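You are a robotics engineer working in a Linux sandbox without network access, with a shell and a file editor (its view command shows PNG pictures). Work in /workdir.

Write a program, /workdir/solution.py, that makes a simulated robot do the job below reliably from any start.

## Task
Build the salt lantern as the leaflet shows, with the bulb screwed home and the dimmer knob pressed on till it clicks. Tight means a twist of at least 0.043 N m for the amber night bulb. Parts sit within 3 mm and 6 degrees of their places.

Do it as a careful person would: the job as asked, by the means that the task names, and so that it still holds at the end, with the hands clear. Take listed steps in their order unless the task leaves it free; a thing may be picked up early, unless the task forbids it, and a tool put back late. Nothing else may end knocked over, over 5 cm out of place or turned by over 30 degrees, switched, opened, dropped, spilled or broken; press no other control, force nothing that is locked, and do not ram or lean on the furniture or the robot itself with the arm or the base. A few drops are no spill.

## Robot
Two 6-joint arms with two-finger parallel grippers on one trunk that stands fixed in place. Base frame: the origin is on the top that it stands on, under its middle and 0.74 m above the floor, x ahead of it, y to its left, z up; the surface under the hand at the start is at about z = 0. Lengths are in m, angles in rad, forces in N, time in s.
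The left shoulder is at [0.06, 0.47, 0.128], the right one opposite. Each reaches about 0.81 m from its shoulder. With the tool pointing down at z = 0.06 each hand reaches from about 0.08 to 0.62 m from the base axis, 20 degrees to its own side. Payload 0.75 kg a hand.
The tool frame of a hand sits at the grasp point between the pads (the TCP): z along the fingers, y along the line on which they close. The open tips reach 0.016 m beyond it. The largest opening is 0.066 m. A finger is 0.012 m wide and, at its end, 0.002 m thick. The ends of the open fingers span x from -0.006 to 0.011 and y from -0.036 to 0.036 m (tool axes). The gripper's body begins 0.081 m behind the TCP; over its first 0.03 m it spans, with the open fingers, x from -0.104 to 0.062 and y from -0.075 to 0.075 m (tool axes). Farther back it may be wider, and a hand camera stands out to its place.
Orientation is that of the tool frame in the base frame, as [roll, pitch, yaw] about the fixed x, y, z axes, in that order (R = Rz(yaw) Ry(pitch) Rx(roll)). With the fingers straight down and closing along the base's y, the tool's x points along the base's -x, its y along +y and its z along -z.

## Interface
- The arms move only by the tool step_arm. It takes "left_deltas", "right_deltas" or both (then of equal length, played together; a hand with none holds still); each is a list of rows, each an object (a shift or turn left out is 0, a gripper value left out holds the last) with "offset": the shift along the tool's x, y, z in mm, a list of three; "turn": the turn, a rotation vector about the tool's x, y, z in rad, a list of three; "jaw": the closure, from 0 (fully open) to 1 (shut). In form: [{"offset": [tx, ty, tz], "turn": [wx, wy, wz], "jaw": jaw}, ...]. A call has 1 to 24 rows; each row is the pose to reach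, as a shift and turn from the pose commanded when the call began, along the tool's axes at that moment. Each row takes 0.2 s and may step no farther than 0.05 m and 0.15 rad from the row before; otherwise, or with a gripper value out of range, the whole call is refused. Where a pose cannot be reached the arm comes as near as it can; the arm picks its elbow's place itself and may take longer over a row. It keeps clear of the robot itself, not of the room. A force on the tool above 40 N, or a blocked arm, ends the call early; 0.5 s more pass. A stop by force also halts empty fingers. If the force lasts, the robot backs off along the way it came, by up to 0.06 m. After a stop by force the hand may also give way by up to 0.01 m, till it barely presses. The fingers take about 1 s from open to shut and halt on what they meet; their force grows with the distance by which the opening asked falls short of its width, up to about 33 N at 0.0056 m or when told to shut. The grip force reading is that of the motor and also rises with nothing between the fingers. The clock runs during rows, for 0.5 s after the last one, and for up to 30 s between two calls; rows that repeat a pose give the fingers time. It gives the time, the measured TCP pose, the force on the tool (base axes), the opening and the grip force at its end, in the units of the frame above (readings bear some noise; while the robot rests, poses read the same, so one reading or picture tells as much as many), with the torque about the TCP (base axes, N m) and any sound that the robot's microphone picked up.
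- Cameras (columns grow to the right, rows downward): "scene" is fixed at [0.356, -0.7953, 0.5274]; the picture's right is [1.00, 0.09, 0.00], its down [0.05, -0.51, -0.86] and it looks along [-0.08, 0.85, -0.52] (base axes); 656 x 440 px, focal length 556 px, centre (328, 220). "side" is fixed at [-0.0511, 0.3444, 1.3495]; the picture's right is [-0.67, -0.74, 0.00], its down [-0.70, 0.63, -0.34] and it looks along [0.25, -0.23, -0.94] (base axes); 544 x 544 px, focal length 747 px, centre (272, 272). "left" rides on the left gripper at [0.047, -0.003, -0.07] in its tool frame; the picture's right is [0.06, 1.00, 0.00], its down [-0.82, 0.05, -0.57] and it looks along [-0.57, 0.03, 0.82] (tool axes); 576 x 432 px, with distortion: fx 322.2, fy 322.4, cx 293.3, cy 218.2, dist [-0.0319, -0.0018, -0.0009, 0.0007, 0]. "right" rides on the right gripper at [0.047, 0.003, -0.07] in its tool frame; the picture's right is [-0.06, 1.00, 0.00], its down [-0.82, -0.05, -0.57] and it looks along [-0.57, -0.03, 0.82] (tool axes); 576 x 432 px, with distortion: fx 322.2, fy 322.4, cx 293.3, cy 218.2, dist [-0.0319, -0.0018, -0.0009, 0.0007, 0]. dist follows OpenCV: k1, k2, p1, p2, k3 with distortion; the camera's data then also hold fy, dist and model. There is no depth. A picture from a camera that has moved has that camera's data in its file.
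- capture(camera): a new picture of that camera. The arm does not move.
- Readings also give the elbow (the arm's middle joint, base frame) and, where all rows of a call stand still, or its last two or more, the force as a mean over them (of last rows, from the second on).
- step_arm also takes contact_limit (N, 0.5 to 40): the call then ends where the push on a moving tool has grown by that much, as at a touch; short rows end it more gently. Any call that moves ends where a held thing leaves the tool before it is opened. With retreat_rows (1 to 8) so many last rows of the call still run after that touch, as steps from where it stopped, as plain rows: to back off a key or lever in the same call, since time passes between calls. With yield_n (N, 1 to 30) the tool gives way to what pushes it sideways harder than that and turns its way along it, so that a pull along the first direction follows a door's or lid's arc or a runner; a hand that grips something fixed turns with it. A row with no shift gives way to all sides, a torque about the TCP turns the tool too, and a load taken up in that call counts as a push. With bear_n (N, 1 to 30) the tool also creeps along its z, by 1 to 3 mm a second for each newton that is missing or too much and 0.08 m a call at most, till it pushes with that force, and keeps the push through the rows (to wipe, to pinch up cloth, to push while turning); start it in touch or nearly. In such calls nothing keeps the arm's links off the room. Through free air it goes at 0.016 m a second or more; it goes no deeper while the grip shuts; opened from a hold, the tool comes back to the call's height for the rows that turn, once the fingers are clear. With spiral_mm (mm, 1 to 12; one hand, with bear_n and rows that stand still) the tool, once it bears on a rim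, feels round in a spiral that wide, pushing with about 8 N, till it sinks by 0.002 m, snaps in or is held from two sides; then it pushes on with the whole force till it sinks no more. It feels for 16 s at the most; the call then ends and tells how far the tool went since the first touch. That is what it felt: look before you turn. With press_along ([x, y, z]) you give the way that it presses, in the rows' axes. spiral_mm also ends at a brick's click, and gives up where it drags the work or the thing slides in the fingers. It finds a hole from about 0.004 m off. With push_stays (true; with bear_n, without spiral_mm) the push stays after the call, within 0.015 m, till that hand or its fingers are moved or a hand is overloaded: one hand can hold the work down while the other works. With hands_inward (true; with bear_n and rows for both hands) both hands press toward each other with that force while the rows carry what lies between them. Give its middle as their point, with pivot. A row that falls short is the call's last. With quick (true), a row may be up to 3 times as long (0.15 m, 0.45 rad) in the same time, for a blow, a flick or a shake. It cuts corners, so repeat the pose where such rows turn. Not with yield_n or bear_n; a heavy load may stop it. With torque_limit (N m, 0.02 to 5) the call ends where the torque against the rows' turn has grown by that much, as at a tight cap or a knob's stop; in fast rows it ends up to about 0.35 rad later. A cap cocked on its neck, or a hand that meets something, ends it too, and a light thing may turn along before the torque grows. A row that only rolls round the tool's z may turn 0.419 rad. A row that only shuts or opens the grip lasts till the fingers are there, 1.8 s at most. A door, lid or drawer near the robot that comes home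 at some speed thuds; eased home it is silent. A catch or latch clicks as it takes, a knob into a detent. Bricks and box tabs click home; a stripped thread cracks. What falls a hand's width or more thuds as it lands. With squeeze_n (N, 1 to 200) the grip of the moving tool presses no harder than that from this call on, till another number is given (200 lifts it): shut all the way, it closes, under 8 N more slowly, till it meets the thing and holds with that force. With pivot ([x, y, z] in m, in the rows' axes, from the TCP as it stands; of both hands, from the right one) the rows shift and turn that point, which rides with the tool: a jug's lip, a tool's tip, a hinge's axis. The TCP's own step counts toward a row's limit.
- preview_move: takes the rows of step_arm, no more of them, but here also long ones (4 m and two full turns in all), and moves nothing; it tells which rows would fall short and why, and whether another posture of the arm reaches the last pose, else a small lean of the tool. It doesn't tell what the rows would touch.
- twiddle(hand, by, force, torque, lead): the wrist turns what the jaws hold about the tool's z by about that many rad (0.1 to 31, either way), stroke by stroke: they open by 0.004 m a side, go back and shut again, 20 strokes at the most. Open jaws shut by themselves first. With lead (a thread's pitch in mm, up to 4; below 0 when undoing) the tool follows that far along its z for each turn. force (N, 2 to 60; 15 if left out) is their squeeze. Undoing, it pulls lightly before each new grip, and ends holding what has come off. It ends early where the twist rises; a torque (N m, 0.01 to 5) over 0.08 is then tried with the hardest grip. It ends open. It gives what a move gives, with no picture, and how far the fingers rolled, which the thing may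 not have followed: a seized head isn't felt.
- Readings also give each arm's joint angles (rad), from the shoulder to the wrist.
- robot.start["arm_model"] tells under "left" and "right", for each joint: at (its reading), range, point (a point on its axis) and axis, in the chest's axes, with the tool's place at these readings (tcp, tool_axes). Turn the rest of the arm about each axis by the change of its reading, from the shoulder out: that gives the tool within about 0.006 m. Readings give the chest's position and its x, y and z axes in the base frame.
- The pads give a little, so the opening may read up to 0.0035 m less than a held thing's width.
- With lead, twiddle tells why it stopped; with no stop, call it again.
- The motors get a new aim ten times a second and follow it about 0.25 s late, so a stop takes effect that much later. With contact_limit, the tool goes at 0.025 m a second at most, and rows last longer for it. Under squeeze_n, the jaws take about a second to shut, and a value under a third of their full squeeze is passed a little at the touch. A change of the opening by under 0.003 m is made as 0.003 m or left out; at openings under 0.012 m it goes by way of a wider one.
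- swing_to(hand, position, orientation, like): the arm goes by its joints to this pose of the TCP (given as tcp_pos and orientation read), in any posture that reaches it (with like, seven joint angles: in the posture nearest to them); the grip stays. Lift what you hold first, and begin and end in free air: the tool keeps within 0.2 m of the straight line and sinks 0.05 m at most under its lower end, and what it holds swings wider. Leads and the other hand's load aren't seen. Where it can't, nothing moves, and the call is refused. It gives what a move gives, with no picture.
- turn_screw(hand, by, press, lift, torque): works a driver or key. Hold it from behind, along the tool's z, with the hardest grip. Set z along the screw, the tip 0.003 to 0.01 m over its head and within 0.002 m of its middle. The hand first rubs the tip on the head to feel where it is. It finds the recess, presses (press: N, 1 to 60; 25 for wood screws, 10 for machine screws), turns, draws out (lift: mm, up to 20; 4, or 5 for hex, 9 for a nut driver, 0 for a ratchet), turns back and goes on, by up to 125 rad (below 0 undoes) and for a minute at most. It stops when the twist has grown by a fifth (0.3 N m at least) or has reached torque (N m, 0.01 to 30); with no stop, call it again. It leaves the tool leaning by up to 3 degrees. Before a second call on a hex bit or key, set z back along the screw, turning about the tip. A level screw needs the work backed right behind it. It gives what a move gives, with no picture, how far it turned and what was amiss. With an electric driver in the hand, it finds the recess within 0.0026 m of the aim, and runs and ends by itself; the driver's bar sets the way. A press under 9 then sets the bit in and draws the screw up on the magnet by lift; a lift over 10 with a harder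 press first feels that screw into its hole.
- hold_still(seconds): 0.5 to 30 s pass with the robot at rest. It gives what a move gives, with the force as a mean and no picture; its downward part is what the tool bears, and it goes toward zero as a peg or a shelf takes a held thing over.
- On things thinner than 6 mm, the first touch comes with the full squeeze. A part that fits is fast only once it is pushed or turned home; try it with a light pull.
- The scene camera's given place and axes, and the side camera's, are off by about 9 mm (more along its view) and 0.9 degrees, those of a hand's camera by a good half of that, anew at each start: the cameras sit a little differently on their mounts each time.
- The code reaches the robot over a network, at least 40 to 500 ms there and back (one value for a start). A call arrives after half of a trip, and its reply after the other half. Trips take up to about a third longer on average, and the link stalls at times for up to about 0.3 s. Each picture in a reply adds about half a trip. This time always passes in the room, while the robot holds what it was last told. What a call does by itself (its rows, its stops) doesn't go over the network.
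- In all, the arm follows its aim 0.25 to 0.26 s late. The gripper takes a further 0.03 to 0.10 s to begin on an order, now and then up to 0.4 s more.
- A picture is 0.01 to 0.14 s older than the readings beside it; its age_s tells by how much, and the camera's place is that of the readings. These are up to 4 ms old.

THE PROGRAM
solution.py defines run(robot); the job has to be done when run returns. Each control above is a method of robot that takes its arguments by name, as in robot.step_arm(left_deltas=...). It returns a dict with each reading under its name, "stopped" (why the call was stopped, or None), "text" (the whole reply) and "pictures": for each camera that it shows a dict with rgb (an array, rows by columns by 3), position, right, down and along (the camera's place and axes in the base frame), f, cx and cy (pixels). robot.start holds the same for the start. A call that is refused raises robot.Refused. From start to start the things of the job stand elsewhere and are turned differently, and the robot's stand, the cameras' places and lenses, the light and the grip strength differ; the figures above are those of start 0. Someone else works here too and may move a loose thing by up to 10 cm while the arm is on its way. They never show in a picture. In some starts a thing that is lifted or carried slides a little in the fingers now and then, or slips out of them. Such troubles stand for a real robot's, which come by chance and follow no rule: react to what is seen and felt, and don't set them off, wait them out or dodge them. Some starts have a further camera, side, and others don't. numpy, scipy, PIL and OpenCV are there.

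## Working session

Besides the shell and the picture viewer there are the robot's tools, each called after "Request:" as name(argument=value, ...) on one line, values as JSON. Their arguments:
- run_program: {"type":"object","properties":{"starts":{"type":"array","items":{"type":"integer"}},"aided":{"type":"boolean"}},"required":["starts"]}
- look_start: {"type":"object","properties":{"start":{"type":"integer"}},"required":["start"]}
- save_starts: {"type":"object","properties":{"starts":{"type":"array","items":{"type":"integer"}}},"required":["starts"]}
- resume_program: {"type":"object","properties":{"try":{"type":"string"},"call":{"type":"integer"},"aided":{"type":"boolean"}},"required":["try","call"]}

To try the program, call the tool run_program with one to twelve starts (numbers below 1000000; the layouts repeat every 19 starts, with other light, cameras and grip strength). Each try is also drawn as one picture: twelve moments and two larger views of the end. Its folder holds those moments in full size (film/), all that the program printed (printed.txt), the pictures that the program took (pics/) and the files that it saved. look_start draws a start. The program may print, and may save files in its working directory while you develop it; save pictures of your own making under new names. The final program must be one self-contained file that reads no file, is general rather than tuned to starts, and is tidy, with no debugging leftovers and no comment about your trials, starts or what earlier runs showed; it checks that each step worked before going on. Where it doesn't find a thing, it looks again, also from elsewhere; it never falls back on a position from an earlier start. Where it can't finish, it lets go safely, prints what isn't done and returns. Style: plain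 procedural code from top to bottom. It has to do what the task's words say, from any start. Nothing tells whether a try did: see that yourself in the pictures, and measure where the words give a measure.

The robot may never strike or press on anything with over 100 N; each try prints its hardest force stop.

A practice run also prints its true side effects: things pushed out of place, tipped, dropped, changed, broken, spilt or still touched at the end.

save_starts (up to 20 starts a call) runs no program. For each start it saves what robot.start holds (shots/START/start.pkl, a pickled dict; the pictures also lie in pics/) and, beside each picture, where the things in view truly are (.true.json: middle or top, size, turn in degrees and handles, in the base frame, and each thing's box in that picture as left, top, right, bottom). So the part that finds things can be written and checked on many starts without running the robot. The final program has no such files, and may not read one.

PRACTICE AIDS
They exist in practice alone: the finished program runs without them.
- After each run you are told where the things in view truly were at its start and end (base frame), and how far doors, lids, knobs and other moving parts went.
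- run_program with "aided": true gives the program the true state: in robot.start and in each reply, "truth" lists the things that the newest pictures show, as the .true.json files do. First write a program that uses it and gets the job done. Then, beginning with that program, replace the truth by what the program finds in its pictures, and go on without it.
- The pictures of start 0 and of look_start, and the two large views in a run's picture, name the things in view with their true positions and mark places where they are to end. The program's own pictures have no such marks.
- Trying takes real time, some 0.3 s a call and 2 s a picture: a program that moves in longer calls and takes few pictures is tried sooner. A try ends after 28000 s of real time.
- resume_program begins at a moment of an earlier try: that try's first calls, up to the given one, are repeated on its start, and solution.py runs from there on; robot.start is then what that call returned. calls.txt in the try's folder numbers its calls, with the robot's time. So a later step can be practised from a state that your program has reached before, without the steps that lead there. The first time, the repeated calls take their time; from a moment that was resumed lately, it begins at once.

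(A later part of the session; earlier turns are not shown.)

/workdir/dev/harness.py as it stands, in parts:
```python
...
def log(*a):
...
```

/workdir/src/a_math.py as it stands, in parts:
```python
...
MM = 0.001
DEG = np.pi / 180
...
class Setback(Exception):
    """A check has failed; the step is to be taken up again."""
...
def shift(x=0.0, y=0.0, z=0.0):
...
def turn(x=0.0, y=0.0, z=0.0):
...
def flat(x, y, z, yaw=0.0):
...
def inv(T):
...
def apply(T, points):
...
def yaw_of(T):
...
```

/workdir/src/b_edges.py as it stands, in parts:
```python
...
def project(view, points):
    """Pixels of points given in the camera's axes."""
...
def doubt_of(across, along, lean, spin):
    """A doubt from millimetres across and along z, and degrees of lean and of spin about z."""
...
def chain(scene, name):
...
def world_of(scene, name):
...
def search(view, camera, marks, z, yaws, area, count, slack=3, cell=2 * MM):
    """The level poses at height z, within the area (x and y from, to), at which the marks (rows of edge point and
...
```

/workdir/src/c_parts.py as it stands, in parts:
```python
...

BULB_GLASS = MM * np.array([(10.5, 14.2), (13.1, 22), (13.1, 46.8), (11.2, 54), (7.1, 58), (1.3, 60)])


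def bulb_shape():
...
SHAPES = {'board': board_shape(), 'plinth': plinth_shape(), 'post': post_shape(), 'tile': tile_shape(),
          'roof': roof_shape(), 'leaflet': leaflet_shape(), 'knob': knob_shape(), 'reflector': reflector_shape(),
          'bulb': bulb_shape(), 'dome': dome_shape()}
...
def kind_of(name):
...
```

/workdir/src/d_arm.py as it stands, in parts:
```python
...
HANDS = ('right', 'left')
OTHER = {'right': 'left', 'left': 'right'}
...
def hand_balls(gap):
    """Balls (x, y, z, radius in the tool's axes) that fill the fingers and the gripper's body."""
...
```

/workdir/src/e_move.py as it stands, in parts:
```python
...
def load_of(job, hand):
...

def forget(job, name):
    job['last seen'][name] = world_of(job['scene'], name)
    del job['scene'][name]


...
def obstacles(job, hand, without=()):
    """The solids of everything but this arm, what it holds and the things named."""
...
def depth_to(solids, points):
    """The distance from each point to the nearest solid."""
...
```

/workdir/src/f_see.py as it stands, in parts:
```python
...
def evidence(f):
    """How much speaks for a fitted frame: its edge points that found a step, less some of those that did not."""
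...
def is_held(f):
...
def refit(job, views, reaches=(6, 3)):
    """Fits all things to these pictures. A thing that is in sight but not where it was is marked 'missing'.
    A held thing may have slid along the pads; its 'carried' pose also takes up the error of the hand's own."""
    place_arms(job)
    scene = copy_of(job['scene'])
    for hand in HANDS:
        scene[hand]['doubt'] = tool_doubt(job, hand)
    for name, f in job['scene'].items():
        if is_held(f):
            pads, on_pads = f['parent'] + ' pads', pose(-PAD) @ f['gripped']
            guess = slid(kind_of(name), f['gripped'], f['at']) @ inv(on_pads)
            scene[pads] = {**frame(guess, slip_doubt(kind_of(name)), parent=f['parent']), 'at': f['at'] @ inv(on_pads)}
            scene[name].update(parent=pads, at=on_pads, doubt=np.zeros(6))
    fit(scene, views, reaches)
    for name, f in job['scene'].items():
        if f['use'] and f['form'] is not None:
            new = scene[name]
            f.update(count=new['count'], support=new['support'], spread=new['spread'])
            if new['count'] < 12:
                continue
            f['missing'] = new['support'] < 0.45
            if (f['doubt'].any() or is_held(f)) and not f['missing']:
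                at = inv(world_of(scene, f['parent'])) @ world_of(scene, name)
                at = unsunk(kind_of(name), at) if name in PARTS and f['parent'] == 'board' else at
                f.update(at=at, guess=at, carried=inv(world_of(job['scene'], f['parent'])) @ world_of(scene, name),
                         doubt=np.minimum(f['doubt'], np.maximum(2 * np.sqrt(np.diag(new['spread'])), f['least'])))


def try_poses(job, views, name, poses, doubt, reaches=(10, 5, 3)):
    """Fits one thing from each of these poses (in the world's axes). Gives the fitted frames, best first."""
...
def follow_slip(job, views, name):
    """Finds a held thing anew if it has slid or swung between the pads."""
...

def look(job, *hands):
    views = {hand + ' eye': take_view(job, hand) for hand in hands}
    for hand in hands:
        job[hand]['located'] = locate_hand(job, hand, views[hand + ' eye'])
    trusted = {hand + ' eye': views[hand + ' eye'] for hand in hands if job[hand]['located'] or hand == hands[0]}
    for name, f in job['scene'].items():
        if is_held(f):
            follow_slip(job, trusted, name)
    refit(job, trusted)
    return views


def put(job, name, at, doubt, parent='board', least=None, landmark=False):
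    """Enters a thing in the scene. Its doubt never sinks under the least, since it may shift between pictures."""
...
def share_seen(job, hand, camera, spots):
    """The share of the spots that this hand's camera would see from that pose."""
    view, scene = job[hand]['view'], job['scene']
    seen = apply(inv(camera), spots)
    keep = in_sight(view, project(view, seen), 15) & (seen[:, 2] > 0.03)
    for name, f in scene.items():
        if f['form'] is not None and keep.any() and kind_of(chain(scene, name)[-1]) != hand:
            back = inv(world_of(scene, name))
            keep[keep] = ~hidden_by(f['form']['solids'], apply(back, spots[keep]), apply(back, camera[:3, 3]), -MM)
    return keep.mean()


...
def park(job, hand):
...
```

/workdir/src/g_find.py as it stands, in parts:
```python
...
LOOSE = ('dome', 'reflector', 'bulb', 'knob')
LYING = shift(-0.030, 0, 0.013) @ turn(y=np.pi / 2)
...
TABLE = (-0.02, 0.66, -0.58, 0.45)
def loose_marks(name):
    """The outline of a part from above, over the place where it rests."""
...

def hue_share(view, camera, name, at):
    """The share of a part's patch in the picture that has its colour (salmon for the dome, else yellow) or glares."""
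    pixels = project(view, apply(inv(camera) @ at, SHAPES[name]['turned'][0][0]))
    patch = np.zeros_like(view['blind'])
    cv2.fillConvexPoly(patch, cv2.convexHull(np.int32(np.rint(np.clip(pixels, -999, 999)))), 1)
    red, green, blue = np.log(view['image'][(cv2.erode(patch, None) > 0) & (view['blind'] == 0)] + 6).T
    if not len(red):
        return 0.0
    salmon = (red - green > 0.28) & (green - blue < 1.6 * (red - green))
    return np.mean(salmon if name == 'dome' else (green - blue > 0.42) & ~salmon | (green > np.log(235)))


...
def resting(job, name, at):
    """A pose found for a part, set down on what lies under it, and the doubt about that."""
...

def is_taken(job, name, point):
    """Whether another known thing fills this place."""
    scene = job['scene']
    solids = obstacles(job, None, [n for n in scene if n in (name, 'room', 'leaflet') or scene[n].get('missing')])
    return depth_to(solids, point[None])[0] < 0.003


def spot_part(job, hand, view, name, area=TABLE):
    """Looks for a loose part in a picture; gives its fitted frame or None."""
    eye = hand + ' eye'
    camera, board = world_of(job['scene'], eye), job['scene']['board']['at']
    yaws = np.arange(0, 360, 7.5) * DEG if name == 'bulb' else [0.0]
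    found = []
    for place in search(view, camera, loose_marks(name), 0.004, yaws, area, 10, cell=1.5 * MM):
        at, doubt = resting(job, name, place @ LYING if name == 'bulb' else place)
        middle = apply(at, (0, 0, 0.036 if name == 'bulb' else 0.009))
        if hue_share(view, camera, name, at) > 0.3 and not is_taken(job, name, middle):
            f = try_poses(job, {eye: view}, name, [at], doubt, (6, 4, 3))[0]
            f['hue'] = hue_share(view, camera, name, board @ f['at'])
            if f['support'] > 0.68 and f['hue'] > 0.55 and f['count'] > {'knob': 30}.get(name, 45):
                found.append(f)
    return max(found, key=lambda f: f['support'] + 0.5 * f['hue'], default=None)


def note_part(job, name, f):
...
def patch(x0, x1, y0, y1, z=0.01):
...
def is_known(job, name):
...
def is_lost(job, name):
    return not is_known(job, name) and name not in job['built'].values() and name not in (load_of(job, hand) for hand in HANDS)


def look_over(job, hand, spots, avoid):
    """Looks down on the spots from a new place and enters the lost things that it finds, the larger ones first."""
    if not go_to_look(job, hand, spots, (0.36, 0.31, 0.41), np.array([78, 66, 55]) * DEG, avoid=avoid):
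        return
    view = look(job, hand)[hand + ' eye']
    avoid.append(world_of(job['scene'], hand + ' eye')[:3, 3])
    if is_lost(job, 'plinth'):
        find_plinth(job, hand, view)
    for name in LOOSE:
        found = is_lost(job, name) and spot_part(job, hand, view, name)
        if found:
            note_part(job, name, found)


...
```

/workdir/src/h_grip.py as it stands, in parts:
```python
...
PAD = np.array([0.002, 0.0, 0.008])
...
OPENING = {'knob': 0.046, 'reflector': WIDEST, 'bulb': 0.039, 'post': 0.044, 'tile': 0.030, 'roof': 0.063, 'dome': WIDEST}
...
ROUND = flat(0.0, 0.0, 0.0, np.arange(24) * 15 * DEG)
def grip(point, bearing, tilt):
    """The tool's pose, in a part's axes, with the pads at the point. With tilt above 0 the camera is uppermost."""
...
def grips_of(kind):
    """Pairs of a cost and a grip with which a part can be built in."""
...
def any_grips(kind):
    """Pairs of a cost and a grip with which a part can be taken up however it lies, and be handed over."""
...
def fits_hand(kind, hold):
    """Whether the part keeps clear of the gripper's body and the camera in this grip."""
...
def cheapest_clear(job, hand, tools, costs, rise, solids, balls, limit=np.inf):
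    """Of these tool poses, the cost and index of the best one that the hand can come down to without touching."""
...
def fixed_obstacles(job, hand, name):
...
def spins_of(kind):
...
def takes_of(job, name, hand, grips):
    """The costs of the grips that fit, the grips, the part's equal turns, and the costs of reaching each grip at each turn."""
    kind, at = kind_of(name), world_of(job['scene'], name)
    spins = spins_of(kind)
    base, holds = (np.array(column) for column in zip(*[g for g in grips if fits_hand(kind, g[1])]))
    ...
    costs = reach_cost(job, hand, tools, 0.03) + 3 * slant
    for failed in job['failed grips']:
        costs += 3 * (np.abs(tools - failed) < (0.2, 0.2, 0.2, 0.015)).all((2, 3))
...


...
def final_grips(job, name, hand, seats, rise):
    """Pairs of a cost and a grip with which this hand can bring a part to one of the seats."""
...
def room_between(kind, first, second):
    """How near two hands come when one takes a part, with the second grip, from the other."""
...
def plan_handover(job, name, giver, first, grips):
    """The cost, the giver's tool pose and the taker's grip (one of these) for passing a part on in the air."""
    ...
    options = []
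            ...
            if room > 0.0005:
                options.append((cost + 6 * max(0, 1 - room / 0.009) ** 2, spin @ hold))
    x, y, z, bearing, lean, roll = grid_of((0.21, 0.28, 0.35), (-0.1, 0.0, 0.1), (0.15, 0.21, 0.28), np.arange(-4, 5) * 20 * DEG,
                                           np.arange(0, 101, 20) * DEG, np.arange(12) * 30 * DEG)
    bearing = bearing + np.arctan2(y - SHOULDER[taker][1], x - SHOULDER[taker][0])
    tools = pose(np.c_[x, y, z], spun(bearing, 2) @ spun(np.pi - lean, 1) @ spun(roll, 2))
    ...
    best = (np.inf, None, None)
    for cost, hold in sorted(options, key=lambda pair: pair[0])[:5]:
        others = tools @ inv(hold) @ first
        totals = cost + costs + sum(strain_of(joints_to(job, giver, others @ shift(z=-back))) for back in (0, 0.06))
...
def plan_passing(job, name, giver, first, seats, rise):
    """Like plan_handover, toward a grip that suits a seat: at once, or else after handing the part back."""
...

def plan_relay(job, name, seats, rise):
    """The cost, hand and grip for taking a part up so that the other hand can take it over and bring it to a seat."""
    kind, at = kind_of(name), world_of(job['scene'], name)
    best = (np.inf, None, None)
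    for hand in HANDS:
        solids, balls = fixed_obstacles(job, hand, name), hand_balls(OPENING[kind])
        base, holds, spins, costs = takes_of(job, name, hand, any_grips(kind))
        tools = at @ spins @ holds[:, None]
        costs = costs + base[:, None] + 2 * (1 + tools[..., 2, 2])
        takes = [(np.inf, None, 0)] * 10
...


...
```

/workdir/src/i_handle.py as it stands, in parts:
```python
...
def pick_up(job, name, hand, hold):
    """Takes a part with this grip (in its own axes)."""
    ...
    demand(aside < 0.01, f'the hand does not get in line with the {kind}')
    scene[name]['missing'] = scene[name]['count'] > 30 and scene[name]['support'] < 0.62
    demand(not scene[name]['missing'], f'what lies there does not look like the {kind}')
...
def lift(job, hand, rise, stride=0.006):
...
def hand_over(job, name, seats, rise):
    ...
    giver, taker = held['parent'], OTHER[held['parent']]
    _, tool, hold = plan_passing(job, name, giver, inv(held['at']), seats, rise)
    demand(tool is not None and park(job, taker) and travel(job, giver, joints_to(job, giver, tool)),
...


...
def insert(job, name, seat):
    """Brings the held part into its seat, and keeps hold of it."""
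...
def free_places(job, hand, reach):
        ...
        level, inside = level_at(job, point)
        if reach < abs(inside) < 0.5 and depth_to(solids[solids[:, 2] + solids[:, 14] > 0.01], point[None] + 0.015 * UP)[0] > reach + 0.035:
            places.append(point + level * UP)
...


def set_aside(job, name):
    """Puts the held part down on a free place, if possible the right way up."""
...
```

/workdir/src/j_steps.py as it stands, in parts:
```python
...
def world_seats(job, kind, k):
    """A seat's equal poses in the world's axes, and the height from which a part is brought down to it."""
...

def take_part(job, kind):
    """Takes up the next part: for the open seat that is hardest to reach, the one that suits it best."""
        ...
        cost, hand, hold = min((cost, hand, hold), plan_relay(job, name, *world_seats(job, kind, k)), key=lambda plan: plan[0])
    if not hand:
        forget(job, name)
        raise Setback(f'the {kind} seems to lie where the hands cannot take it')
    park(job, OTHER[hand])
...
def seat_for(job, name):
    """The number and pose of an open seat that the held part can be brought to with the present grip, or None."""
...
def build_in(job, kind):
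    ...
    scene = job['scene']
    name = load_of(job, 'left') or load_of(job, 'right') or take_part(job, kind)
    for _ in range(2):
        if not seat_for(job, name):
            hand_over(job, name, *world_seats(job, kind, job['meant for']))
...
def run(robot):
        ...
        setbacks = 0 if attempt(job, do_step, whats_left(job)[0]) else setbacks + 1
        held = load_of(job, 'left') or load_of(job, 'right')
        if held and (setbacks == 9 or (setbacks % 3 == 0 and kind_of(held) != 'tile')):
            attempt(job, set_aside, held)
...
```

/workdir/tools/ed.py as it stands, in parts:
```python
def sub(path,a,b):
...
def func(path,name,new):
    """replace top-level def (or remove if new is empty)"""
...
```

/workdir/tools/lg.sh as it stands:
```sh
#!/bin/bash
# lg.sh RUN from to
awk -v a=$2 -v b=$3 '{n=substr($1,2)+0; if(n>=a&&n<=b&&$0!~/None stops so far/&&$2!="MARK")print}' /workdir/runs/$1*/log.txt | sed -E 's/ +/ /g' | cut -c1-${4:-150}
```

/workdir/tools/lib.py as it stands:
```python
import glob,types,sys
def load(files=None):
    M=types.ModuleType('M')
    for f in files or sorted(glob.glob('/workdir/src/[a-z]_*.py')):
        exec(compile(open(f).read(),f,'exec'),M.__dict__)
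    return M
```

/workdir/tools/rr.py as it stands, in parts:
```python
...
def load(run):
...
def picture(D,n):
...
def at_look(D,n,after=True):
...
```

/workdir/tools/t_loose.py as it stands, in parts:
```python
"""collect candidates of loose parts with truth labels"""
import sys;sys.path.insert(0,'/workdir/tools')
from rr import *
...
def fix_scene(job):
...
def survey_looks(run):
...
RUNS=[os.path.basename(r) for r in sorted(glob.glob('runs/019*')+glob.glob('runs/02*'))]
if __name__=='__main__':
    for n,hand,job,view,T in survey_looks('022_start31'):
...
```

```bash
cd /workdir && python3 - <<'E'
import sys;sys.path.insert(0,'tools')
from ed import *
p='src/g_find.py'
func(p,'hue_share','''
def patch_of(view, camera, name, at):
    """A mask of a round part's patch in the picture."""
    pixels = project(view, apply(inv(camera) @ at, SHAPES[name]['turned'][0][0]))
    mask = np.zeros_like(view['blind'])
    return cv2.fillConvexPoly(mask, cv2.convexHull(np.int32(np.rint(np.clip(pixels, -999, 999)))), 1)


def hue_share(view, camera, name, at):
    """The share of a part's patch in the picture that has its colour (salmon for the dome, else yellow) or glares."""
    inside = (cv2.erode(patch_of(view, camera, name, at), None) > 0) & (view['blind'] == 0)
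    red, green, blue = np.log(view['image'][inside] + 6).T
    if not len(red):
        return 0.0
    salmon = (red - green > 0.28) & (green - blue < 1.6 * (red - green))
    return np.mean(salmon if name == 'dome' else (green - blue > 0.42) & ~salmon | (green > np.log(235)))
''')
func(p,'is_taken','''
def is_taken(job, point):
    """Whether one of the known things, other than the loose parts, fills this place."""
    others = [name for name, f in job['scene'].items() if name in (*LOOSE, 'room', 'leaflet') or f.get('missing')]
    return depth_to(obstacles(job, None, others), point[None])[0] < 0.003
''')
func(p,'spot_part','''
def look_alikes(job, hand, view, name):
    """The fitted frames of all that looks like this loose part in a picture."""
    eye = hand + ' eye'
    camera, board = world_of(job['scene'], eye), job['scene']['board']['at']
    yaws = np.arange(0, 360, 7.5) * DEG if name == 'bulb' else [0.0]
    for place in search(view, camera, loose_marks(name), 0.004, yaws, TABLE, 14, cell=1.5 * MM):
        at, doubt = resting(job, name, place @ LYING if name == 'bulb' else place)
        middle = apply(at, (0, 0, 0.036 if name == 'bulb' else 0.009))
        if hue_share(view, camera, name, at) > 0.3 and not is_taken(job, middle):
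            f = try_poses(job, {eye: view}, name, [at], doubt, (6, 4, 3))[0]
            if f['support'] > 0.6 and hue_share(view, camera, name, board @ f['at']) > 0.45:
                yield f


def spot_parts(job, hand, view):
    """Enters the lost loose parts that a picture shows well. Of all that fit one patch, the most evident has it."""
    scene = job['scene']
    camera, board = world_of(scene, hand + ' eye'), scene['board']['at']
    found = [(name, f) for name in LOOSE if name not in job['built'].values() for f in look_alikes(job, hand, view, name)]
    claimed = [patch_of(view, camera, name, world_of(scene, name)) for name in LOOSE if is_known(job, name)]
    for name, f in sorted(found, key=lambda pair: -evidence(pair[1])):
        mask = patch_of(view, camera, name, board @ f['at'])
        if all((mask & other).sum() <= 0.4 * min(mask.sum(), other.sum()) for other in claimed):
            claimed.append(mask)
            shown = share_seen(job, hand, camera, apply(board @ f['at'], SHAPES[name]['turned'][0][0][::5]))
            if is_lost(job, name) and f['support'] > {'knob': 0.8}.get(name, 0.74) and shown > 0.7:
                note_part(job, name, f)
''')
sub(p,'''    for name in LOOSE:
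        found = is_lost(job, name) and spot_part(job, hand, view, name)
        if found:
            note_part(job, name, found)
''','''    if any(is_lost(job, name) for name in LOOSE):
        spot_parts(job, hand, view)
''')
sub(p,"enters the lost things that it finds, the larger ones first.","enters the lost things that it finds.")
sub('src/f_see.py',"if f['form'] is not None and keep.any() and kind_of(chain(scene, name)[-1]) != hand:","if f['form'] is not None and not f.get('missing') and kind_of(chain(scene, name)[-1]) != hand:")
sub('src/i_handle.py',"scene[name]['support'] < 0.62","scene[name]['support'] < 0.68")
E
cat > tools/t_cand4.py <<'E'
import sys;sys.path.insert(0,'/workdir/tools')
from t_loose import *
import collections
cv2.setNumThreads(1)
good=collections.Counter();chance=collections.Counter();t0=time.time();N=0;miss=[]
for run in RUNS[int(sys.argv[1])::2]:
    for k,(n,hand,job,view,T) in enumerate(survey_looks(run)):
        sc=job['scene'];t=T['leaflet'];bd=T['board'];B=flat(*bd['centre'][:2],0,bd['yaw']*DEG+np.pi/2)
        sc['leaflet'].update(at=inv(B)@flat(*t['centre'][:2],0,t['yaw']*DEG+np.pi/2)@shift(-.094),form=SHAPES['leaflet'])
        for name in LOOSE: sc.pop(name,None)
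        cam=world_of(sc,hand+' eye');board=sc['board']['at'];N+=1
        truths={name:apply(board@inv(B),np.array(T[name]['centre'])) for name in LOOSE if name in T}
        can={name:share_seen(job,hand,cam,c+patch(-.015,.015,-.015,.015,0.004))>.95 and np.linalg.norm(c-cam[:3,3])<.5 for name,c in truths.items()}
        spot_parts(job,hand,view)
        for name in truths:
            chance[name]+=int(can[name])
            if name in sc:
                d=np.linalg.norm((apply(world_of(sc,name),(0,0,.03 if name=='bulb' else .009))-truths[name])[:2])
                if d<.016: good[name]+=int(can[name])
                else: print('FALSE',run,n,name,round(d,3))
            elif can[name]: miss.append((run[9:],n,name))
print(dict(good),dict(chance),(time.time()-t0)/N,miss)
E
export OMP_NUM_THREADS=1; (python3 tools/t_cand4.py 0 & python3 tools/t_cand4.py 1 & wait)
```

```text
{'knob': 21, 'dome': 22, 'reflector': 22, 'bulb': 16} {'dome': 22, 'reflector': 22, 'bulb': 18, 'knob': 21} 0.9953208599450454 [('6', 17, 'bulb'), ('32', 18, 'bulb')]
{'bulb': 16, 'dome': 22, 'reflector': 24, 'knob': 16} {'dome': 23, 'reflector': 28, 'bulb': 17, 'knob': 18} 1.0342110131694153 [('7', 15, 'reflector'), ('7', 17, 'reflector'), ('31', 38, 'dome'), ('31', 48, 'knob'), ('31', 59, 'reflector'), ('33', 18, 'bulb'), ('37', 14, 'knob'), ('39', 27, 'reflector')]
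```

```bash
cd /workdir && cat > /tmp/t.py <<'E'
import sys;sys.path.insert(0,'/workdir/tools')
from t_loose import *
for run,N in(('022_start33',18),('022_start32',18),('020_start6',17)):
  for n,hand,job,view,T in survey_looks(run):
    if n==N:
        sc=job['scene'];bd=T['board'];B=flat(*bd['centre'][:2],0,bd['yaw']*DEG+np.pi/2);c=apply(sc['board']['at']@inv(B),np.array(T['bulb']['centre']));print(run,c*1e3,T['bulb']['yaw'])
        sc.pop('bulb',None);cam=world_of(sc,hand+' eye')
        for k,place in enumerate(search(view,cam,loose_marks('bulb'),0.004,np.arange(0,360,7.5)*DEG,TABLE,14,cell=1.5*MM)):
            if np.linalg.norm((place[:3,3]-c)[:2])<.03:
                at,doubt=resting(job,'bulb',place@LYING);f=try_poses(job,{hand+' eye':view},'bulb',[at],doubt,(6,4,3))[0]
                print('  ',k,place[:2,3]*1e3,round(yaw_of(place)/DEG),round(hue_share(view,cam,'bulb',at),2),round(f['support'],2),f['count'],apply(sc['board']['at']@f['at'],(0,0,.03))*1e3)
E
python3 /tmp/t.py
```

```text
022_start33 [ 306.3 -350.7   19. ] 36.0
   4 [ 304. -361.] 45 0.91 0.96 47 [ 301.  -358.1   16.5]
   6 [ 302.5 -358. ] 23 0.93 0.94 63 [ 303.2 -359.2   13.9]
   11 [ 314.5 -352. ] -135 0.88 0.89 73 [ 308.9 -351.8   18.4]
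022_start32 [ 237.7 -300.8   19. ] 52.0
020_start6 [ 424.  -362.2   19. ] -142.0
   0 [ 427. -367.] 90 0.89 0.73 83 [ 422.7 -363.3   18.7]
   1 [ 425.5 -356.5] -90 0.94 0.7 80 [ 423.8 -354.    18. ]
```

```bash
cd /workdir && python3 tools/brief.py 022_start36 | grep -v "^  $" | sed -E 's/\([0-9]+ head pan[^)]*\)//g; s/ +/ /g' | cut -c1-220 | head -24; tools/lg.sh 022_start36 95 175 | grep -v "head pan" | head -30;  python3 tools/brief.py 022_start39 | grep -v "^  $" | cut -c1-200 | head -12; grep -h "left the tool" runs/0[12]*/log.txt -l | wc -l
```

```text
022_start36 <36:knobr + > <80:reflr + > <112:bulbl <126:bulbr 
 [139] SETBACK bulb the bulb cannot be handed over
 [139] SETBACK bulb the bulb cannot be handed over
 [139] SETBACK bulb the bulb cannot be handed over
 [139] ASIDE bulb
 <146:bulbr 
 [157] SETBACK bulb the bulb cannot be handed over
 [157] SETBACK bulb the bulb cannot be handed over
 [157] SETBACK bulb the bulb cannot be handed over
 [157] ASIDE bulb
 <165:bulbr 
 [175] SETBACK bulb the bulb cannot be handed over
 [175] SETBACK bulb the bulb cannot be handed over
 [175] SETBACK bulb the bulb cannot be handed over
 [175] ASIDE bulb
 END 181 cpu 50.49
[95] carry off [ 1.1 -1. -1. 0. -0.1 -0.2] F [-2.7 -3.2 -0.9] gap 50.7
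[97] look off [ 1.3 -0.7 -1.4 -0.1 -0.6 -0.1] slip [-0.3 -0. -0.9 -0.1 -0.3 -0. ] 0.89/212
[98] carry off [-0.1 -0.6 0.2 0.3 -0. 0.2] F [-2.4 -2.7 -0.1] gap 50.7
[100] look off [ 0.4 -0.5 0.1 0.2 -0.2 0.3] slip [-0.3 -0.1 -0.9 0. -0.4 -0. ] 0.87/199
[100] ENTER reflector True 7.92
[101] carry off [ 0.5 -0.7 -0.5 -0.1 0. 0.1] F [-0.9 0.4 0.8] gap 50.7
[102] carry off [-0.3 -0.3 1.8 0.1 -0. -0.2] F [ 0.8 -0.5 6.2] gap 50.7
[104] look off [-0.5 -0.4 1.5 0.2 -0. -0.3] slip [-0.3 -0.1 -0.8 -0.1 -0.6 -0. ] 0.91/180
[108] BUILT reflector 0 [-0.7 -0.3 0.4 -0.1 0.1 0. ] 0.92/209
[112] PICK bulb left tilt 60 z 44
[116] eye bulb [ 1. -0.2 0. -1.2 -1.6 0. ] 0.93/69
[118] eye bulb [ 0. 0.2 0.2 0.2 0. -0. ] 0.94/69
[121] got [-0.1 0. 0.1] F [-0.5 2. 0.5] gap 24.8
[123] look off slip [-0.5 0.1 0.3 -0.2 -0.1 -0.4] 0.98/43
[126] look ('left',) [False] bulb:0.86/43
[126] look off slip [ 0.1 0.1 -0.3 0.1 -0.2 0.3] 0.86/43
[126] PICK bulb right tilt -120 z 26
[129] eye bulb [-0.4 -0.7 1.2 -0.4 -0.4 -0. ] 0.91/54
[131] eye bulb [ 0.3 -0.1 0.2 -0.2 -0.2 0. ] 0.89/54
[134] got [-0.3 0. 0. ] F [0.5 1.9 2.5] gap 24.8
[137] look off slip [-0.7 0. -0.4 -0.1 -0.8 -0.1] 0.88/41
[139] SETBACK bulb the bulb cannot be handed over
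[139] SETBACK bulb the bulb cannot be handed over
[139] SETBACK bulb the bulb cannot be handed over
[139] ASIDE bulb
[141] look off slip [-0.7 0. -0.4 0. -0.8 0.1] 0.88/40
[142] carry off [-2.3 -2.2 -0.9 -0.3 -0.4 -0. ] F [-5.9 -3.7 17. ] gap 24.8
[146] PICK bulb right tilt 90 z 26
[150] eye bulb [-0.7 -0.6 0.3 1. -0.9 0. ] 0.93/85
[152] eye bulb [-0. 0.1 0. 0.1 -0.1 0. ] 0.95/84
022_start39  <35:knobr+> (79 heard: snap) <80:reflr (92 stopped in row 1 (right hand): the held thing left the t)
   [92] SETBACK reflector the reflector slipped out of the fingers
   <99:reflr+> <131:bulbr <145:bulbl
   [159] SETBACK bulb the bulb cannot be handed over
   [159] SETBACK bulb the bulb cannot be handed over
   [159] SETBACK bulb the bulb cannot be handed over
   [159] ASIDE bulb
   <168:bulbr <182:bulbl+> <236:post2l+> <269:post3r+> <298:post1r+> <331:post0r+> <362:tile3l+> <392:tile2l+> <427:tile0l+> <464:tile1l-+> <503:roofl+> <531:domer+> END 561 cpu 95.37
4
```

```bash
cd /workdir && cat > /tmp/t.py <<'E'
import sys;sys.path.insert(0,'/workdir/tools')
from t_loose import *
def tilt_of(G): return np.degrees(np.arctan2(np.hypot(G[0,2],G[1,2]),-G[2,2]))*np.sign(G[2,0])
for run,n in(('022_start36',123),('022_start36',137),('022_start36',155),('022_start39',143),('022_start39',157),('022_start39',179)):
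    D=load(run);job,views=at_look(D,n);fix_scene(job);sc=job['scene'];f=sc['bulb'];giver=f['parent'];first=inv(f['at'])
    seats,rise=world_seats(job,'bulb',0)
    print(run,n,giver,round(tilt_of(first)),apply(first,PAD)*1e3,'socket',world_of(sc,'plinth')[:2,3]*1e3,{h:[round(c,1) for c,_ in final_grips(job,'bulb',h,seats,rise)] for h in HANDS})
    for cost,hold in grips_of('bulb'):
        print('    room',[round(room_between('bulb',first,s@hold)*1e3,1) for s in ROUND[:12]],plan_handover(job,'bulb',giver,first,[(cost,hold)])[0])
    c,tool,hold=plan_passing(job,'bulb',giver,first,seats,rise);print('   ',c,None if hold is None else (tilt_of(hold),apply(hold,PAD)*1e3))
E
python3 /tmp/t.py
```

```text
022_start36 123 left 60 [-2.9  0.9 44.4] socket [355.  -49.5] {'right': [np.float64(0.0), np.float64(0.8)], 'left': []}
    room [np.float64(-23.4), np.float64(-27.9), np.float64(-21.1), np.float64(-24.3), np.float64(-25.8), np.float64(-19.6), np.float64(-26.0), np.float64(-23.4), np.float64(-22.9), np.float64(-12.4), np.float64(-29.5), np.float64(-29.0)] inf
    room [np.float64(-22.7), np.float64(-26.9), np.float64(-18.3), np.float64(-21.0), np.float64(-22.1), np.float64(-19.0), np.float64(-23.7), np.float64(-20.3), np.float64(-22.1), np.float64(-12.0), np.float64(-26.4), np.float64(-25.9)] inf
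    8.321846967914684 (np.float64(-119.99999999999999), array([ 0.,  0., 26.]))
022_start36 137 right -119 [ 0.4  0.7 25.4] socket [354.9 -49.6] {'right': [np.float64(0.0), np.float64(0.8)], 'left': []}
    room [np.float64(5.8), np.float64(3.0), np.float64(1.3), np.float64(1.6), np.float64(1.4), np.float64(1.5), np.float64(1.3), np.float64(3.1), np.float64(5.8), np.float64(9.3), np.float64(9.8), np.float64(5.8)] 1.6873878716587336
    room [np.float64(8.1), np.float64(5.6), np.float64(5.0), np.float64(5.0), np.float64(5.2), np.float64(5.0), np.float64(5.1), np.float64(5.7), np.float64(8.2), np.float64(11.6), np.float64(12.3), np.float64(9.0)] 2.4873878716587337
    inf None
022_start36 155 right 91 [ 0.3  0.3 28.2] socket [354.9 -49. ] {'right': [np.float64(0.0), np.float64(0.8)], 'left': []}
    room [np.float64(-2.0), np.float64(-2.8), np.float64(-3.8), np.float64(-3.5), np.float64(-3.7), np.float64(-2.7), np.float64(-1.8), np.float64(0.6), np.float64(5.6), np.float64(6.1), np.float64(0.6), np.float64(-2.7)] 2.1801373535990756
    room [np.float64(-0.6), np.float64(-1.1), np.float64(-0.9), np.float64(-0.7), np.float64(-0.6), np.float64(-0.8), np.float64(-0.3), np.float64(1.8), np.float64(6.4), np.float64(6.8), np.float64(1.7), np.float64(-1.2)] 2.606071608131331
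    inf None
022_start39 143 right -75 [-3.4 -0.7 41.6] socket [306.1  62.5] {'right': [], 'left': [np.float64(0.0), np.float64(0.8)]}
    room [np.float64(-6.5), np.float64(-3.8), np.float64(-6.5), np.float64(-9.1), np.float64(-7.8), np.float64(-16.6), np.float64(-13.3), np.float64(-10.6), np.float64(-14.0), np.float64(-16.3), np.float64(-6.8), np.float64(-11.3)] inf
    room [np.float64(-5.8), np.float64(-3.1), np.float64(-6.0), np.float64(-6.1), np.float64(-7.7), np.float64(-16.5), np.float64(-13.2), np.float64(-10.5), np.float64(-13.9), np.float64(-16.2), np.float64(-6.7), np.float64(-11.1)] inf
    8.71408144889764 (np.float64(119.99999999999999), array([ 0.,  0., 26.]))
022_start39 157 left 118 [ 0.   4.4 27.1] socket [306.4  63.2] {'right': [], 'left': [np.float64(0.0), np.float64(0.8)]}
    room [np.float64(10.8), np.float64(6.8), np.float64(3.0), np.float64(0.7), np.float64(0.2), np.float64(-0.4), np.float64(0.2), np.float64(-0.3), np.float64(0.2), np.float64(0.7), np.float64(3.0), np.float64(6.7)] 1.6873878716587336
    room [np.float64(12.3), np.float64(8.2), np.float64(4.7), np.float64(2.8), np.float64(2.5), np.float64(3.0), np.float64(3.7), np.float64(2.9), np.float64(2.4), np.float64(2.7), np.float64(4.6), np.float64(8.2)] 2.4995146244365185
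    inf None
022_start39 179 right -150 [-0.   2.8 38.1] socket [306.4  62.9] {'right': [], 'left': [np.float64(0.0), np.float64(0.8)]}
    room [np.float64(9.9), np.float64(5.8), np.float64(1.6), np.float64(-1.1), np.float64(-4.1), np.float64(-4.4), np.float64(-3.7), np.float64(-4.5), np.float64(-4.3), np.float64(-1.2), np.float64(1.5), np.float64(5.6)] 2.296778558228934
    room [np.float64(10.4), np.float64(5.9), np.float64(1.8), np.float64(0.2), np.float64(-1.0), np.float64(-2.8), np.float64(-2.3), np.float64(-2.8), np.float64(-0.9), np.float64(0.3), np.float64(1.8), np.float64(5.8)] 3.16870266837991
    2.296778558228934 (np.float64(0.0), array([ 2., -0., 41.]))
```

```bash
cd /workdir && python3 - <<'E'
import sys;sys.path.insert(0,'tools')
from ed import *
p='src/h_grip.py'
sub(p,'''                options.append((cost + 6 * max(0, 1 - room / 0.009) ** 2, spin @ hold))
''','''                options.append((cost + 6 * max(0, 1 - room / 0.009) ** 2, spin @ hold))
    if not options:
        return np.inf, None, None
''')
sub(p,'''    for cost, hold in sorted(options, key=lambda pair: pair[0])[:5]:
''','''    for cost, hold in sorted(options, key=lambda pair: pair[0])[:8]:
''')
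func(p,'plan_passing','''
def can_pass(kind, first, second):
    return any(first[:3, 2] @ hold[:3, 2] > -0.6 and room_between(kind, first, hold) > 0.005
               for hold in spins_of(kind)[::6] @ second)


def one_step_back(kind, grips):
    """From each hand's pairs of a cost and a grip, those from which a part can be handed over to one of them."""
    found = {}
    for hand in HANDS:
        pairs = [(7 + base + next((cost for cost, then in grips[OTHER[hand]][:8] if can_pass(kind, hold, then)), np.inf), hold)
                 for base, hold in any_grips(kind) if grips[OTHER[hand]] and fits_hand(kind, hold)]
        found[hand] = sorted([pair for pair in pairs if np.isfinite(pair[0])], key=lambda pair: pair[0])
    return found


def plan_passing(job, name, starts, seats, rise):
    """The best first handover toward a grip that suits a seat, at once or after one or two more. Starts are triples of
    a cost, a hand and its grip, cheapest first. Gives the whole cost, the start's index, the giver's tool pose and
    the taker's grip."""
    grips = {hand: final_grips(job, name, hand, seats, rise) for hand in HANDS}
    best = (np.inf, 0, None, None)
    for more in range(3):
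        for i, (cost, giver, first) in enumerate(starts):
            if cost + 2 + 7 * more < best[0]:
                passing, tool, hold = plan_handover(job, name, giver, first, grips[OTHER[giver]])
                if cost + passing < best[0]:
                    best = (cost + passing, i, tool, hold)
        if more == 2 or best[0] < starts[0][0] + 9 + 7 * more:
            return best
        grips = one_step_back(kind_of(name), grips)


def ways_to_take(job, name):
    """Triples of a cost, a hand and a grip with which a part can be taken up as it lies, cheapest first."""
    kind, at = kind_of(name), world_of(job['scene'], name)
    found = []
    for hand in HANDS:
        solids, balls = fixed_obstacles(job, hand, name), hand_balls(OPENING[kind])
        base, holds, spins, costs = takes_of(job, name, hand, any_grips(kind))
        tools = at @ spins @ holds[:, None]
        costs = costs + base[:, None] + 2 * (1 + tools[..., 2, 2])
        for g in np.argsort(costs.min(1))[:40]:
            cost, i = cheapest_clear(job, hand, tools[g], costs[g], 0.03, solids, balls)
            if i is not None:
                found.append((cost, hand, spins[i] @ holds[g]))
    return sorted(found, key=lambda way: way[0])
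''')
func(p,'plan_relay','''
def plan_relay(job, name, seats, rise):
    """The cost, hand and grip for taking a part up so that it can be handed on till it can be brought to a seat."""
    ways = ways_to_take(job, name)
    if not ways:
        return np.inf, None, None
    cost, i, _, _ = plan_passing(job, name, ways, seats, rise)
    return (min(cost, 40), *ways[i][1:])
''')
sub('src/i_handle.py',"_, tool, hold = plan_passing(job, name, giver, inv(held['at']), seats, rise)","_, _, tool, hold = plan_passing(job, name, [(0.0, giver, inv(held['at']))], seats, rise)")
p='src/j_steps.py'
sub(p,'''def take_part(job, kind):''','''def make_room(job, name):
    """Moves a loose part that lies close to this one to a free place; tells whether there was one."""
    def middle(part):
        return apply(world_of(job['scene'], part), SHAPES[kind_of(part)]['solids'][0, :3])

    near = [(np.linalg.norm(middle(other) - middle(name)), other) for other in LOOSE
            if other != name and is_known(job, other) and other not in job['built'].values()]
    for distance, other in sorted(near):
        ways = ways_to_take(job, other) if distance < 0.09 else []
        if ways:
            park(job, OTHER[ways[0][1]])
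            pick_up(job, other, *ways[0][1:])
            lift(job, ways[0][1], 0.03)
            look(job, ways[0][1])
            set_aside(job, other)
            return True
    return False


def take_part(job, kind):''')
sub(p,'''    if not hand:
        forget(job, name)
''','''    if cost > 25 and make_room(job, name):
        raise Setback(f'another part lay in the way of the {kind}')
    if not hand:
        forget(job, name)
''')
sub(p,'''    name = load_of(job, 'left') or load_of(job, 'right') or take_part(job, kind)
    for _ in range(2):
''','''    if held_part(job) and kind_of(held_part(job)) != kind:
        set_aside(job, held_part(job))
    name = held_part(job) or take_part(job, kind)
    for _ in range(3):
''')
sub(p,"        held = load_of(job, 'left') or load_of(job, 'right')\n","        held = held_part(job)\n")
sub('src/e_move.py','''def forget(job, name):''','''def held_part(job):
    return load_of(job, 'left') or load_of(job, 'right')


def forget(job, name):''')
sub('src/g_find.py',"and name not in (load_of(job, hand) for hand in HANDS)","and name != held_part(job)")
E
cat > /tmp/t.py <<'E'
import sys;sys.path.insert(0,'/workdir/tools')
from t_loose import *
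def tilt_of(G): return np.degrees(np.arctan2(np.hypot(G[0,2],G[1,2]),-G[2,2]))*np.sign(G[2,0])
def say(h,G): return f"{h} {tilt_of(G):.0f} z{apply(G,PAD)[2]*1e3:.0f}"
def follow(job,name,hand,hold):
    seats,rise=world_seats(job,kind_of(name),0);out=say(hand,hold)
    for _ in range(4):
        put(job,name,inv(hold),0.,hand)
        if seat_for(job,name): return out+' OK'
        c,_,tool,hold=plan_passing(job,name,[(0.,hand,hold)],seats,rise)
        if tool is None: return out+' DEAD'
        hand=OTHER[hand];out+=f' -({c:.1f})> '+say(hand,hold)
    return out+' LOOP'
if __name__=='__main__':
  for run,n in(('022_start36',123),('022_start36',137),('022_start36',155),('022_start39',143),('022_start39',157),('022_start39',179),('022_start36',110),('022_start39',129)):
    D=load(run);job,views=at_look(D,n);fix_scene(job);sc=job['scene'];f=sc['bulb'];t=time.time()
    if f['parent'] in HANDS: print(run,n,follow(job,'bulb',f['parent'],inv(f['at'])),round(time.time()-t,1))
    else:
        job['failed grips']=[];c,h,G=plan_relay(job,'bulb',*world_seats(job,'bulb',0));print(run,n,'take',round(c,1),follow(job,'bulb',h,G),round(time.time()-t,1))
E
cp /tmp/t.py tools/t_pass.py; python3 /tmp/t.py
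```

```text
022_start36 123 left 60 z44 -(15.7)> right 180 z26 -(9.5)> left -90 z26 -(2.0)> right 0 z41 OK 2.9
022_start36 137 right -119 z25 DEAD 1.8
022_start36 155 right 91 z28 DEAD 1.9
022_start39 143 right -75 z42 -(16.0)> left 180 z26 -(9.5)> right -90 z26 -(2.0)> left 0 z41 OK 4.0
022_start39 157 left 118 z27 DEAD 2.0
022_start39 179 right -150 z38 -(2.3)> left 0 z41 OK 0.3
022_start36 110 take 11.2 right 75 z43 -(9.6)> left 120 z24 -(1.7)> right 0 z41 OK 7.4
022_start39 129 take 1.9 right 90 z26 -(1.8)> left 0 z41 OK 0.6
```

```bash
cd /workdir && sed -i 's/> reach + 0.035:/> reach + 0.05:/' src/i_handle.py && sed -i 's/if distance < 0.09 else/if distance < 0.08 else/' src/j_steps.py && python3 tools/brief.py 022_start34 | grep -v "^  $" | cut -c1-150 | head -4; tools/lg.sh 022_start29 108 160 130 | grep -v "carry off"; cat > /tmp/t2.py <<'E'
import sys;sys.path.insert(0,'/workdir/tools')
from t_pass import *
M=sys.modules['rr'].M
run='022_start34';marks=pickle.load(open(f'runs/{run}/marks.pkl','rb'));D=load(run)
for n,hands,a,b in D['looks']:
    if 105<n<135:
        job,_=at_look(D,n);fix_scene(job);sc=job['scene']
        if 'bulb' in sc and not sc['bulb']['missing']:
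            print(n,apply(world_of(sc,'bulb'),(0,0,.03))*1e3,world_of(sc,'dome')[:3,3]*1e3,[(round(c,1),say(h,G)) for c,h,G in ways_to_take(job,'bulb')[:3]],[(round(c,1),say(h,G)) for c,h,G in ways_to_take(job,'dome')[:2]])
E
python3 /tmp/t2.py | head -4
```

```text
022_start34  <33:knobr+> (74 heard: snap) <75:reflr+>
   [107] SETBACK bulb the bulb seems to lie where the hands cannot take it
   [113] SETBACK bulb the bulb seems to lie where the hands cannot take it
   [120] SETBACK bulb the bulb seems to lie where the hands cannot take it
[108] BUILT reflector 0 [0.2 0.2 0.6 0.1 0.1 0. ] 0.95/166
[111] PICK bulb right tilt 90 z 26
[116] eye bulb [ 2.3 0.7 1. 1.6 -2.8 -0. ] 0.69/84
[118] look ('right',) [False] board:1.00/31 bulb:0.68/84
[118] eye bulb [ 2.1 0.3 0.2 0.5 -3.4 -0. ] 0.73/84
[121] got [-0.3 0. 1. ] F [0.8 1.6 4.6] gap 24.8
[123] look ('right',) [False] bulb:0.62/63
[123] look off slip [ 0. -0.1 -0.2 -0.1 -1.2 -1. ] 0.62/63
[127] look off slip [ 0.2 -0.1 -0.5 -0.1 -1. -0.8] 0.69/64
[127] PICK bulb left tilt 0 z 41
[130] eye bulb [-1.4 -2. -2.6 -1.5 1.9 0. ] 0.87/45
[132] eye bulb [-0.5 -0.8 -0.2 -0.6 0.5 -0. ] 0.80/46
[135] got [-1.3 0. -0.9] F [-0.3 1.1 0.4] gap 24.8
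[138] look off slip [ 0.2 0.2 -1. 0.6 0.5 -0.1] 0.72/39
[147] look off [ 0.3 1.4 0.6 1. -0.6 -0. ] slip [ 0.5 0.1 -1. 0.5 1.5 -0. ] 0.65/93
[150] look off [ 0.1 -0.1 -0.5 -0. 0.2 0. ] slip [ 0.6 0.1 -0.7 0.7 1.6 -0. ] 0.73/77
[150] ENTER bulb True 6.47
[153] SAYS twiddle the grip shut on nothing fingers rolled: 3.665 | strokes: 2 | stopped: the grip shut on nothing
[157] SETBACK bulb the bulb is not home
```

```bash
cd /workdir && python3 tools/rr.py 022_start29 118 127 150 157 -c 3 -s 1.6 -x 110 40 470 330; tools/lg.sh 022_start29 157 200 130 | grep -v "carry off" | head -20
```

```text
[157] SETBACK bulb the bulb is not home
[163] PICK bulb right tilt 0 z 41
[167] eye bulb [ 4.4 -13.6 -0.5 -1.2 -0.3 15. ] 0.61/55
[169] eye bulb [ 13.4 2.3 0.7 2.7 -0.1 -14.9] 0.69/56
[171] eye bulb [-7.9 -8. -1.8 4. 3.3 9.9] 0.75/55
[171] SETBACK bulb the hand does not get in line with the bulb
[200] FOUND bulb [ 285.4 -124.9 18.8] 0.85/81
[200] SETBACK bulb the bulb seems to lie where the hands cannot take it
```

View /workdir/v/a.png

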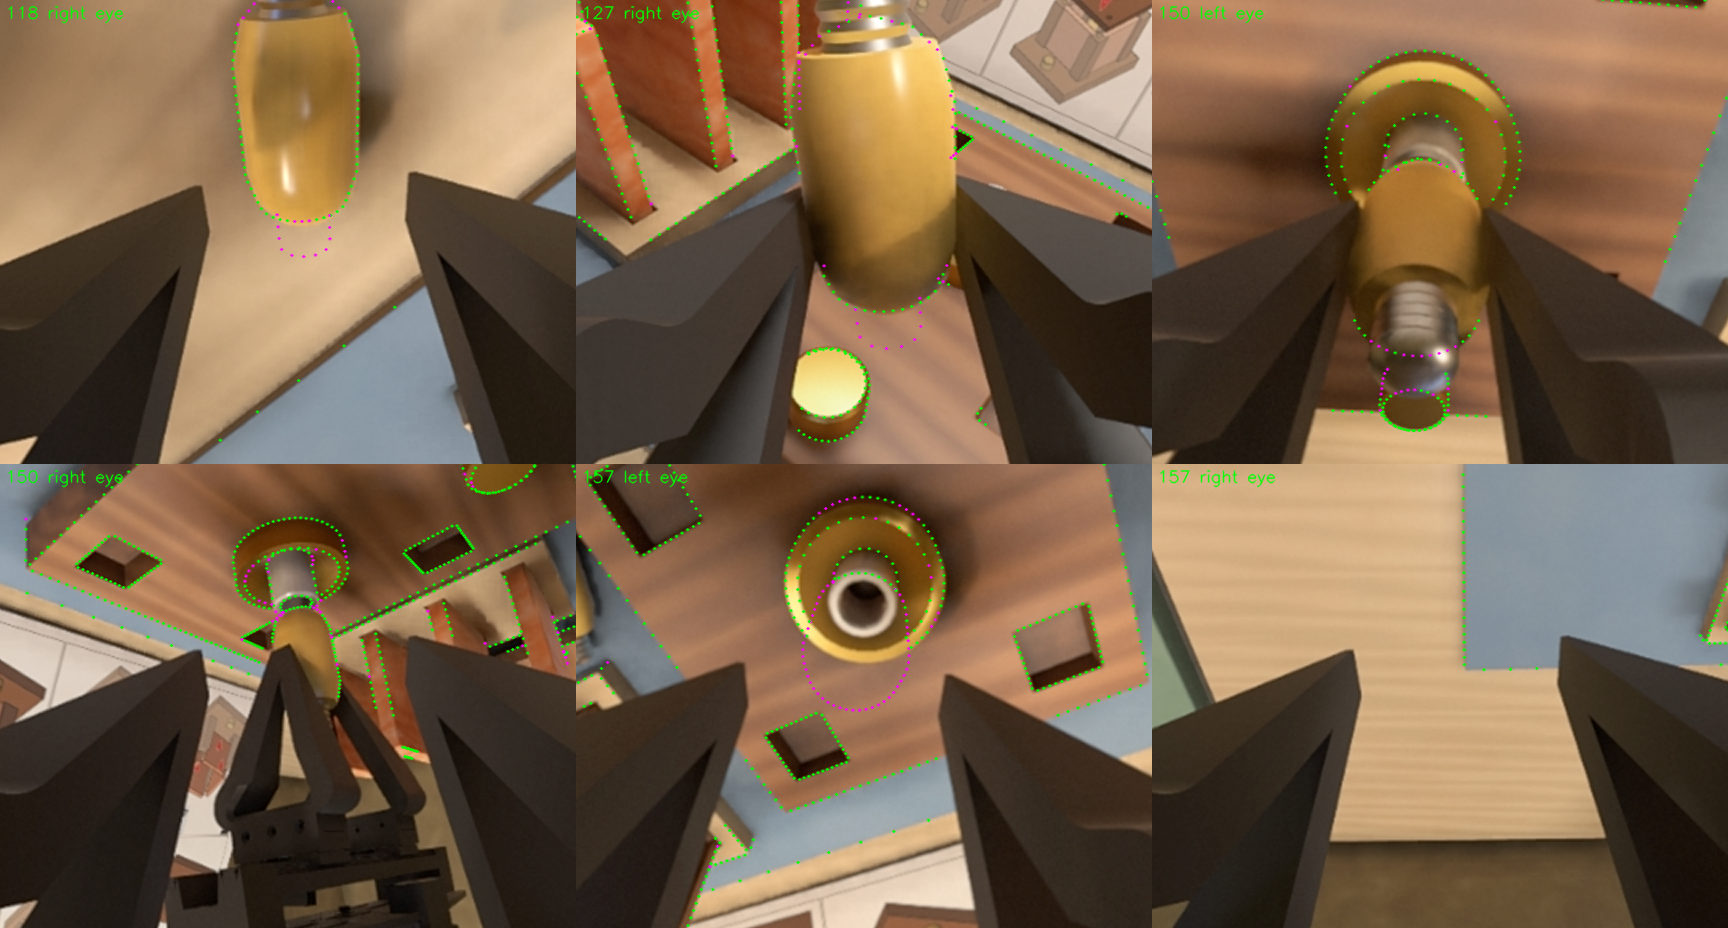

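```bash
cd /workdir && python3 - <<'E'
import sys;sys.path.insert(0,'tools')
from ed import *
sub('src/c_parts.py','''(7.1, 58), (1.3, 60)])
''','''(7.1, 58), (1.3, 60)])
END_FOR_END = shift(z=0.074) @ turn(x=np.pi)
''')
sub('src/g_find.py',"""            f = try_poses(job, {eye: view}, name, [at], doubt, (6, 4, 3))[0]
""","""            f = try_poses(job, {eye: view}, name, [at, at @ END_FOR_END] if name == 'bulb' else [at], doubt, (6, 4, 3))[0]
""")
sub('src/f_see.py','''def look(job, *hands):''','''def check_ends(job, views):
    """The bulb's glass looks much the same from both ends. Turns the held bulb's pose round if its cap tells so."""
    f, at = job['scene']['bulb'], world_of(job['scene'], 'bulb')
    same, other = (try_poses(job, views, 'bulb', [each], doubt_of(2, 2, 1.5, 0), (6, 3))[0] for each in (at, at @ END_FOR_END))
    if other['support'] > max(0.75, same['support'] + 0.1) and evidence(other) > evidence(same) + 4:
        f.update(at=f['at'] @ END_FOR_END, gripped=f['gripped'] @ END_FOR_END)


def look(job, *hands):''')
sub('src/f_see.py','''    for name, f in job['scene'].items():
        if is_held(f):
            follow_slip(job, trusted, name)
''','''    if held_part(job):
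        follow_slip(job, trusted, held_part(job))
    if held_part(job) == 'bulb':
        check_ends(job, trusted)
''')
E
cat > /tmp/t3.py <<'E'
import sys;sys.path.insert(0,'/workdir/tools')
from t_loose import *
R=[]
for run in RUNS:
    D=load(run)
    for n,hands,a,b in D['looks']:
        f=pickle.loads(b)['scene'].get('bulb')
        if f and f['parent'] in HANDS:
            job,views=at_look(D,n);at=world_of(job['scene'],'bulb')
            s,o=(try_poses(job,views,'bulb',[e],doubt_of(2,2,1.5,0),(6,3))[0] for e in(at,at@END_FOR_END))
            R.append((round(o['support']-s['support'],2),round(evidence(o)-evidence(s)),round(o['support'],2),run[9:],n))
R.sort(reverse=True);print(len(R),R[:12]);print(np.percentile([r[0] for r in R],[25,50,75]))
E
python3 /tmp/t3.py
```

```text
88 [(0.06, 0, 0.73, '29', 147), (0.05, -6, 1.0, '39', 182), (0.02, -7, 0.93, '39', 179), (-0.02, -1, 0.69, '29', 150), (-0.04, -7, 0.82, '39', 202), (-0.05, -3, 0.79, '7', 163), (-0.05, -3, 0.78, '8', 165), (-0.05, -8, 0.81, '39', 206), (-0.06, -3, 0.73, '6', 144), (-0.08, -4, 0.65, '29', 138), (-0.09, -6, 0.77, '39', 209), (-0.1, -12, 0.71, '8', 162)]
[-0.5 -0.3 -0.2]
```

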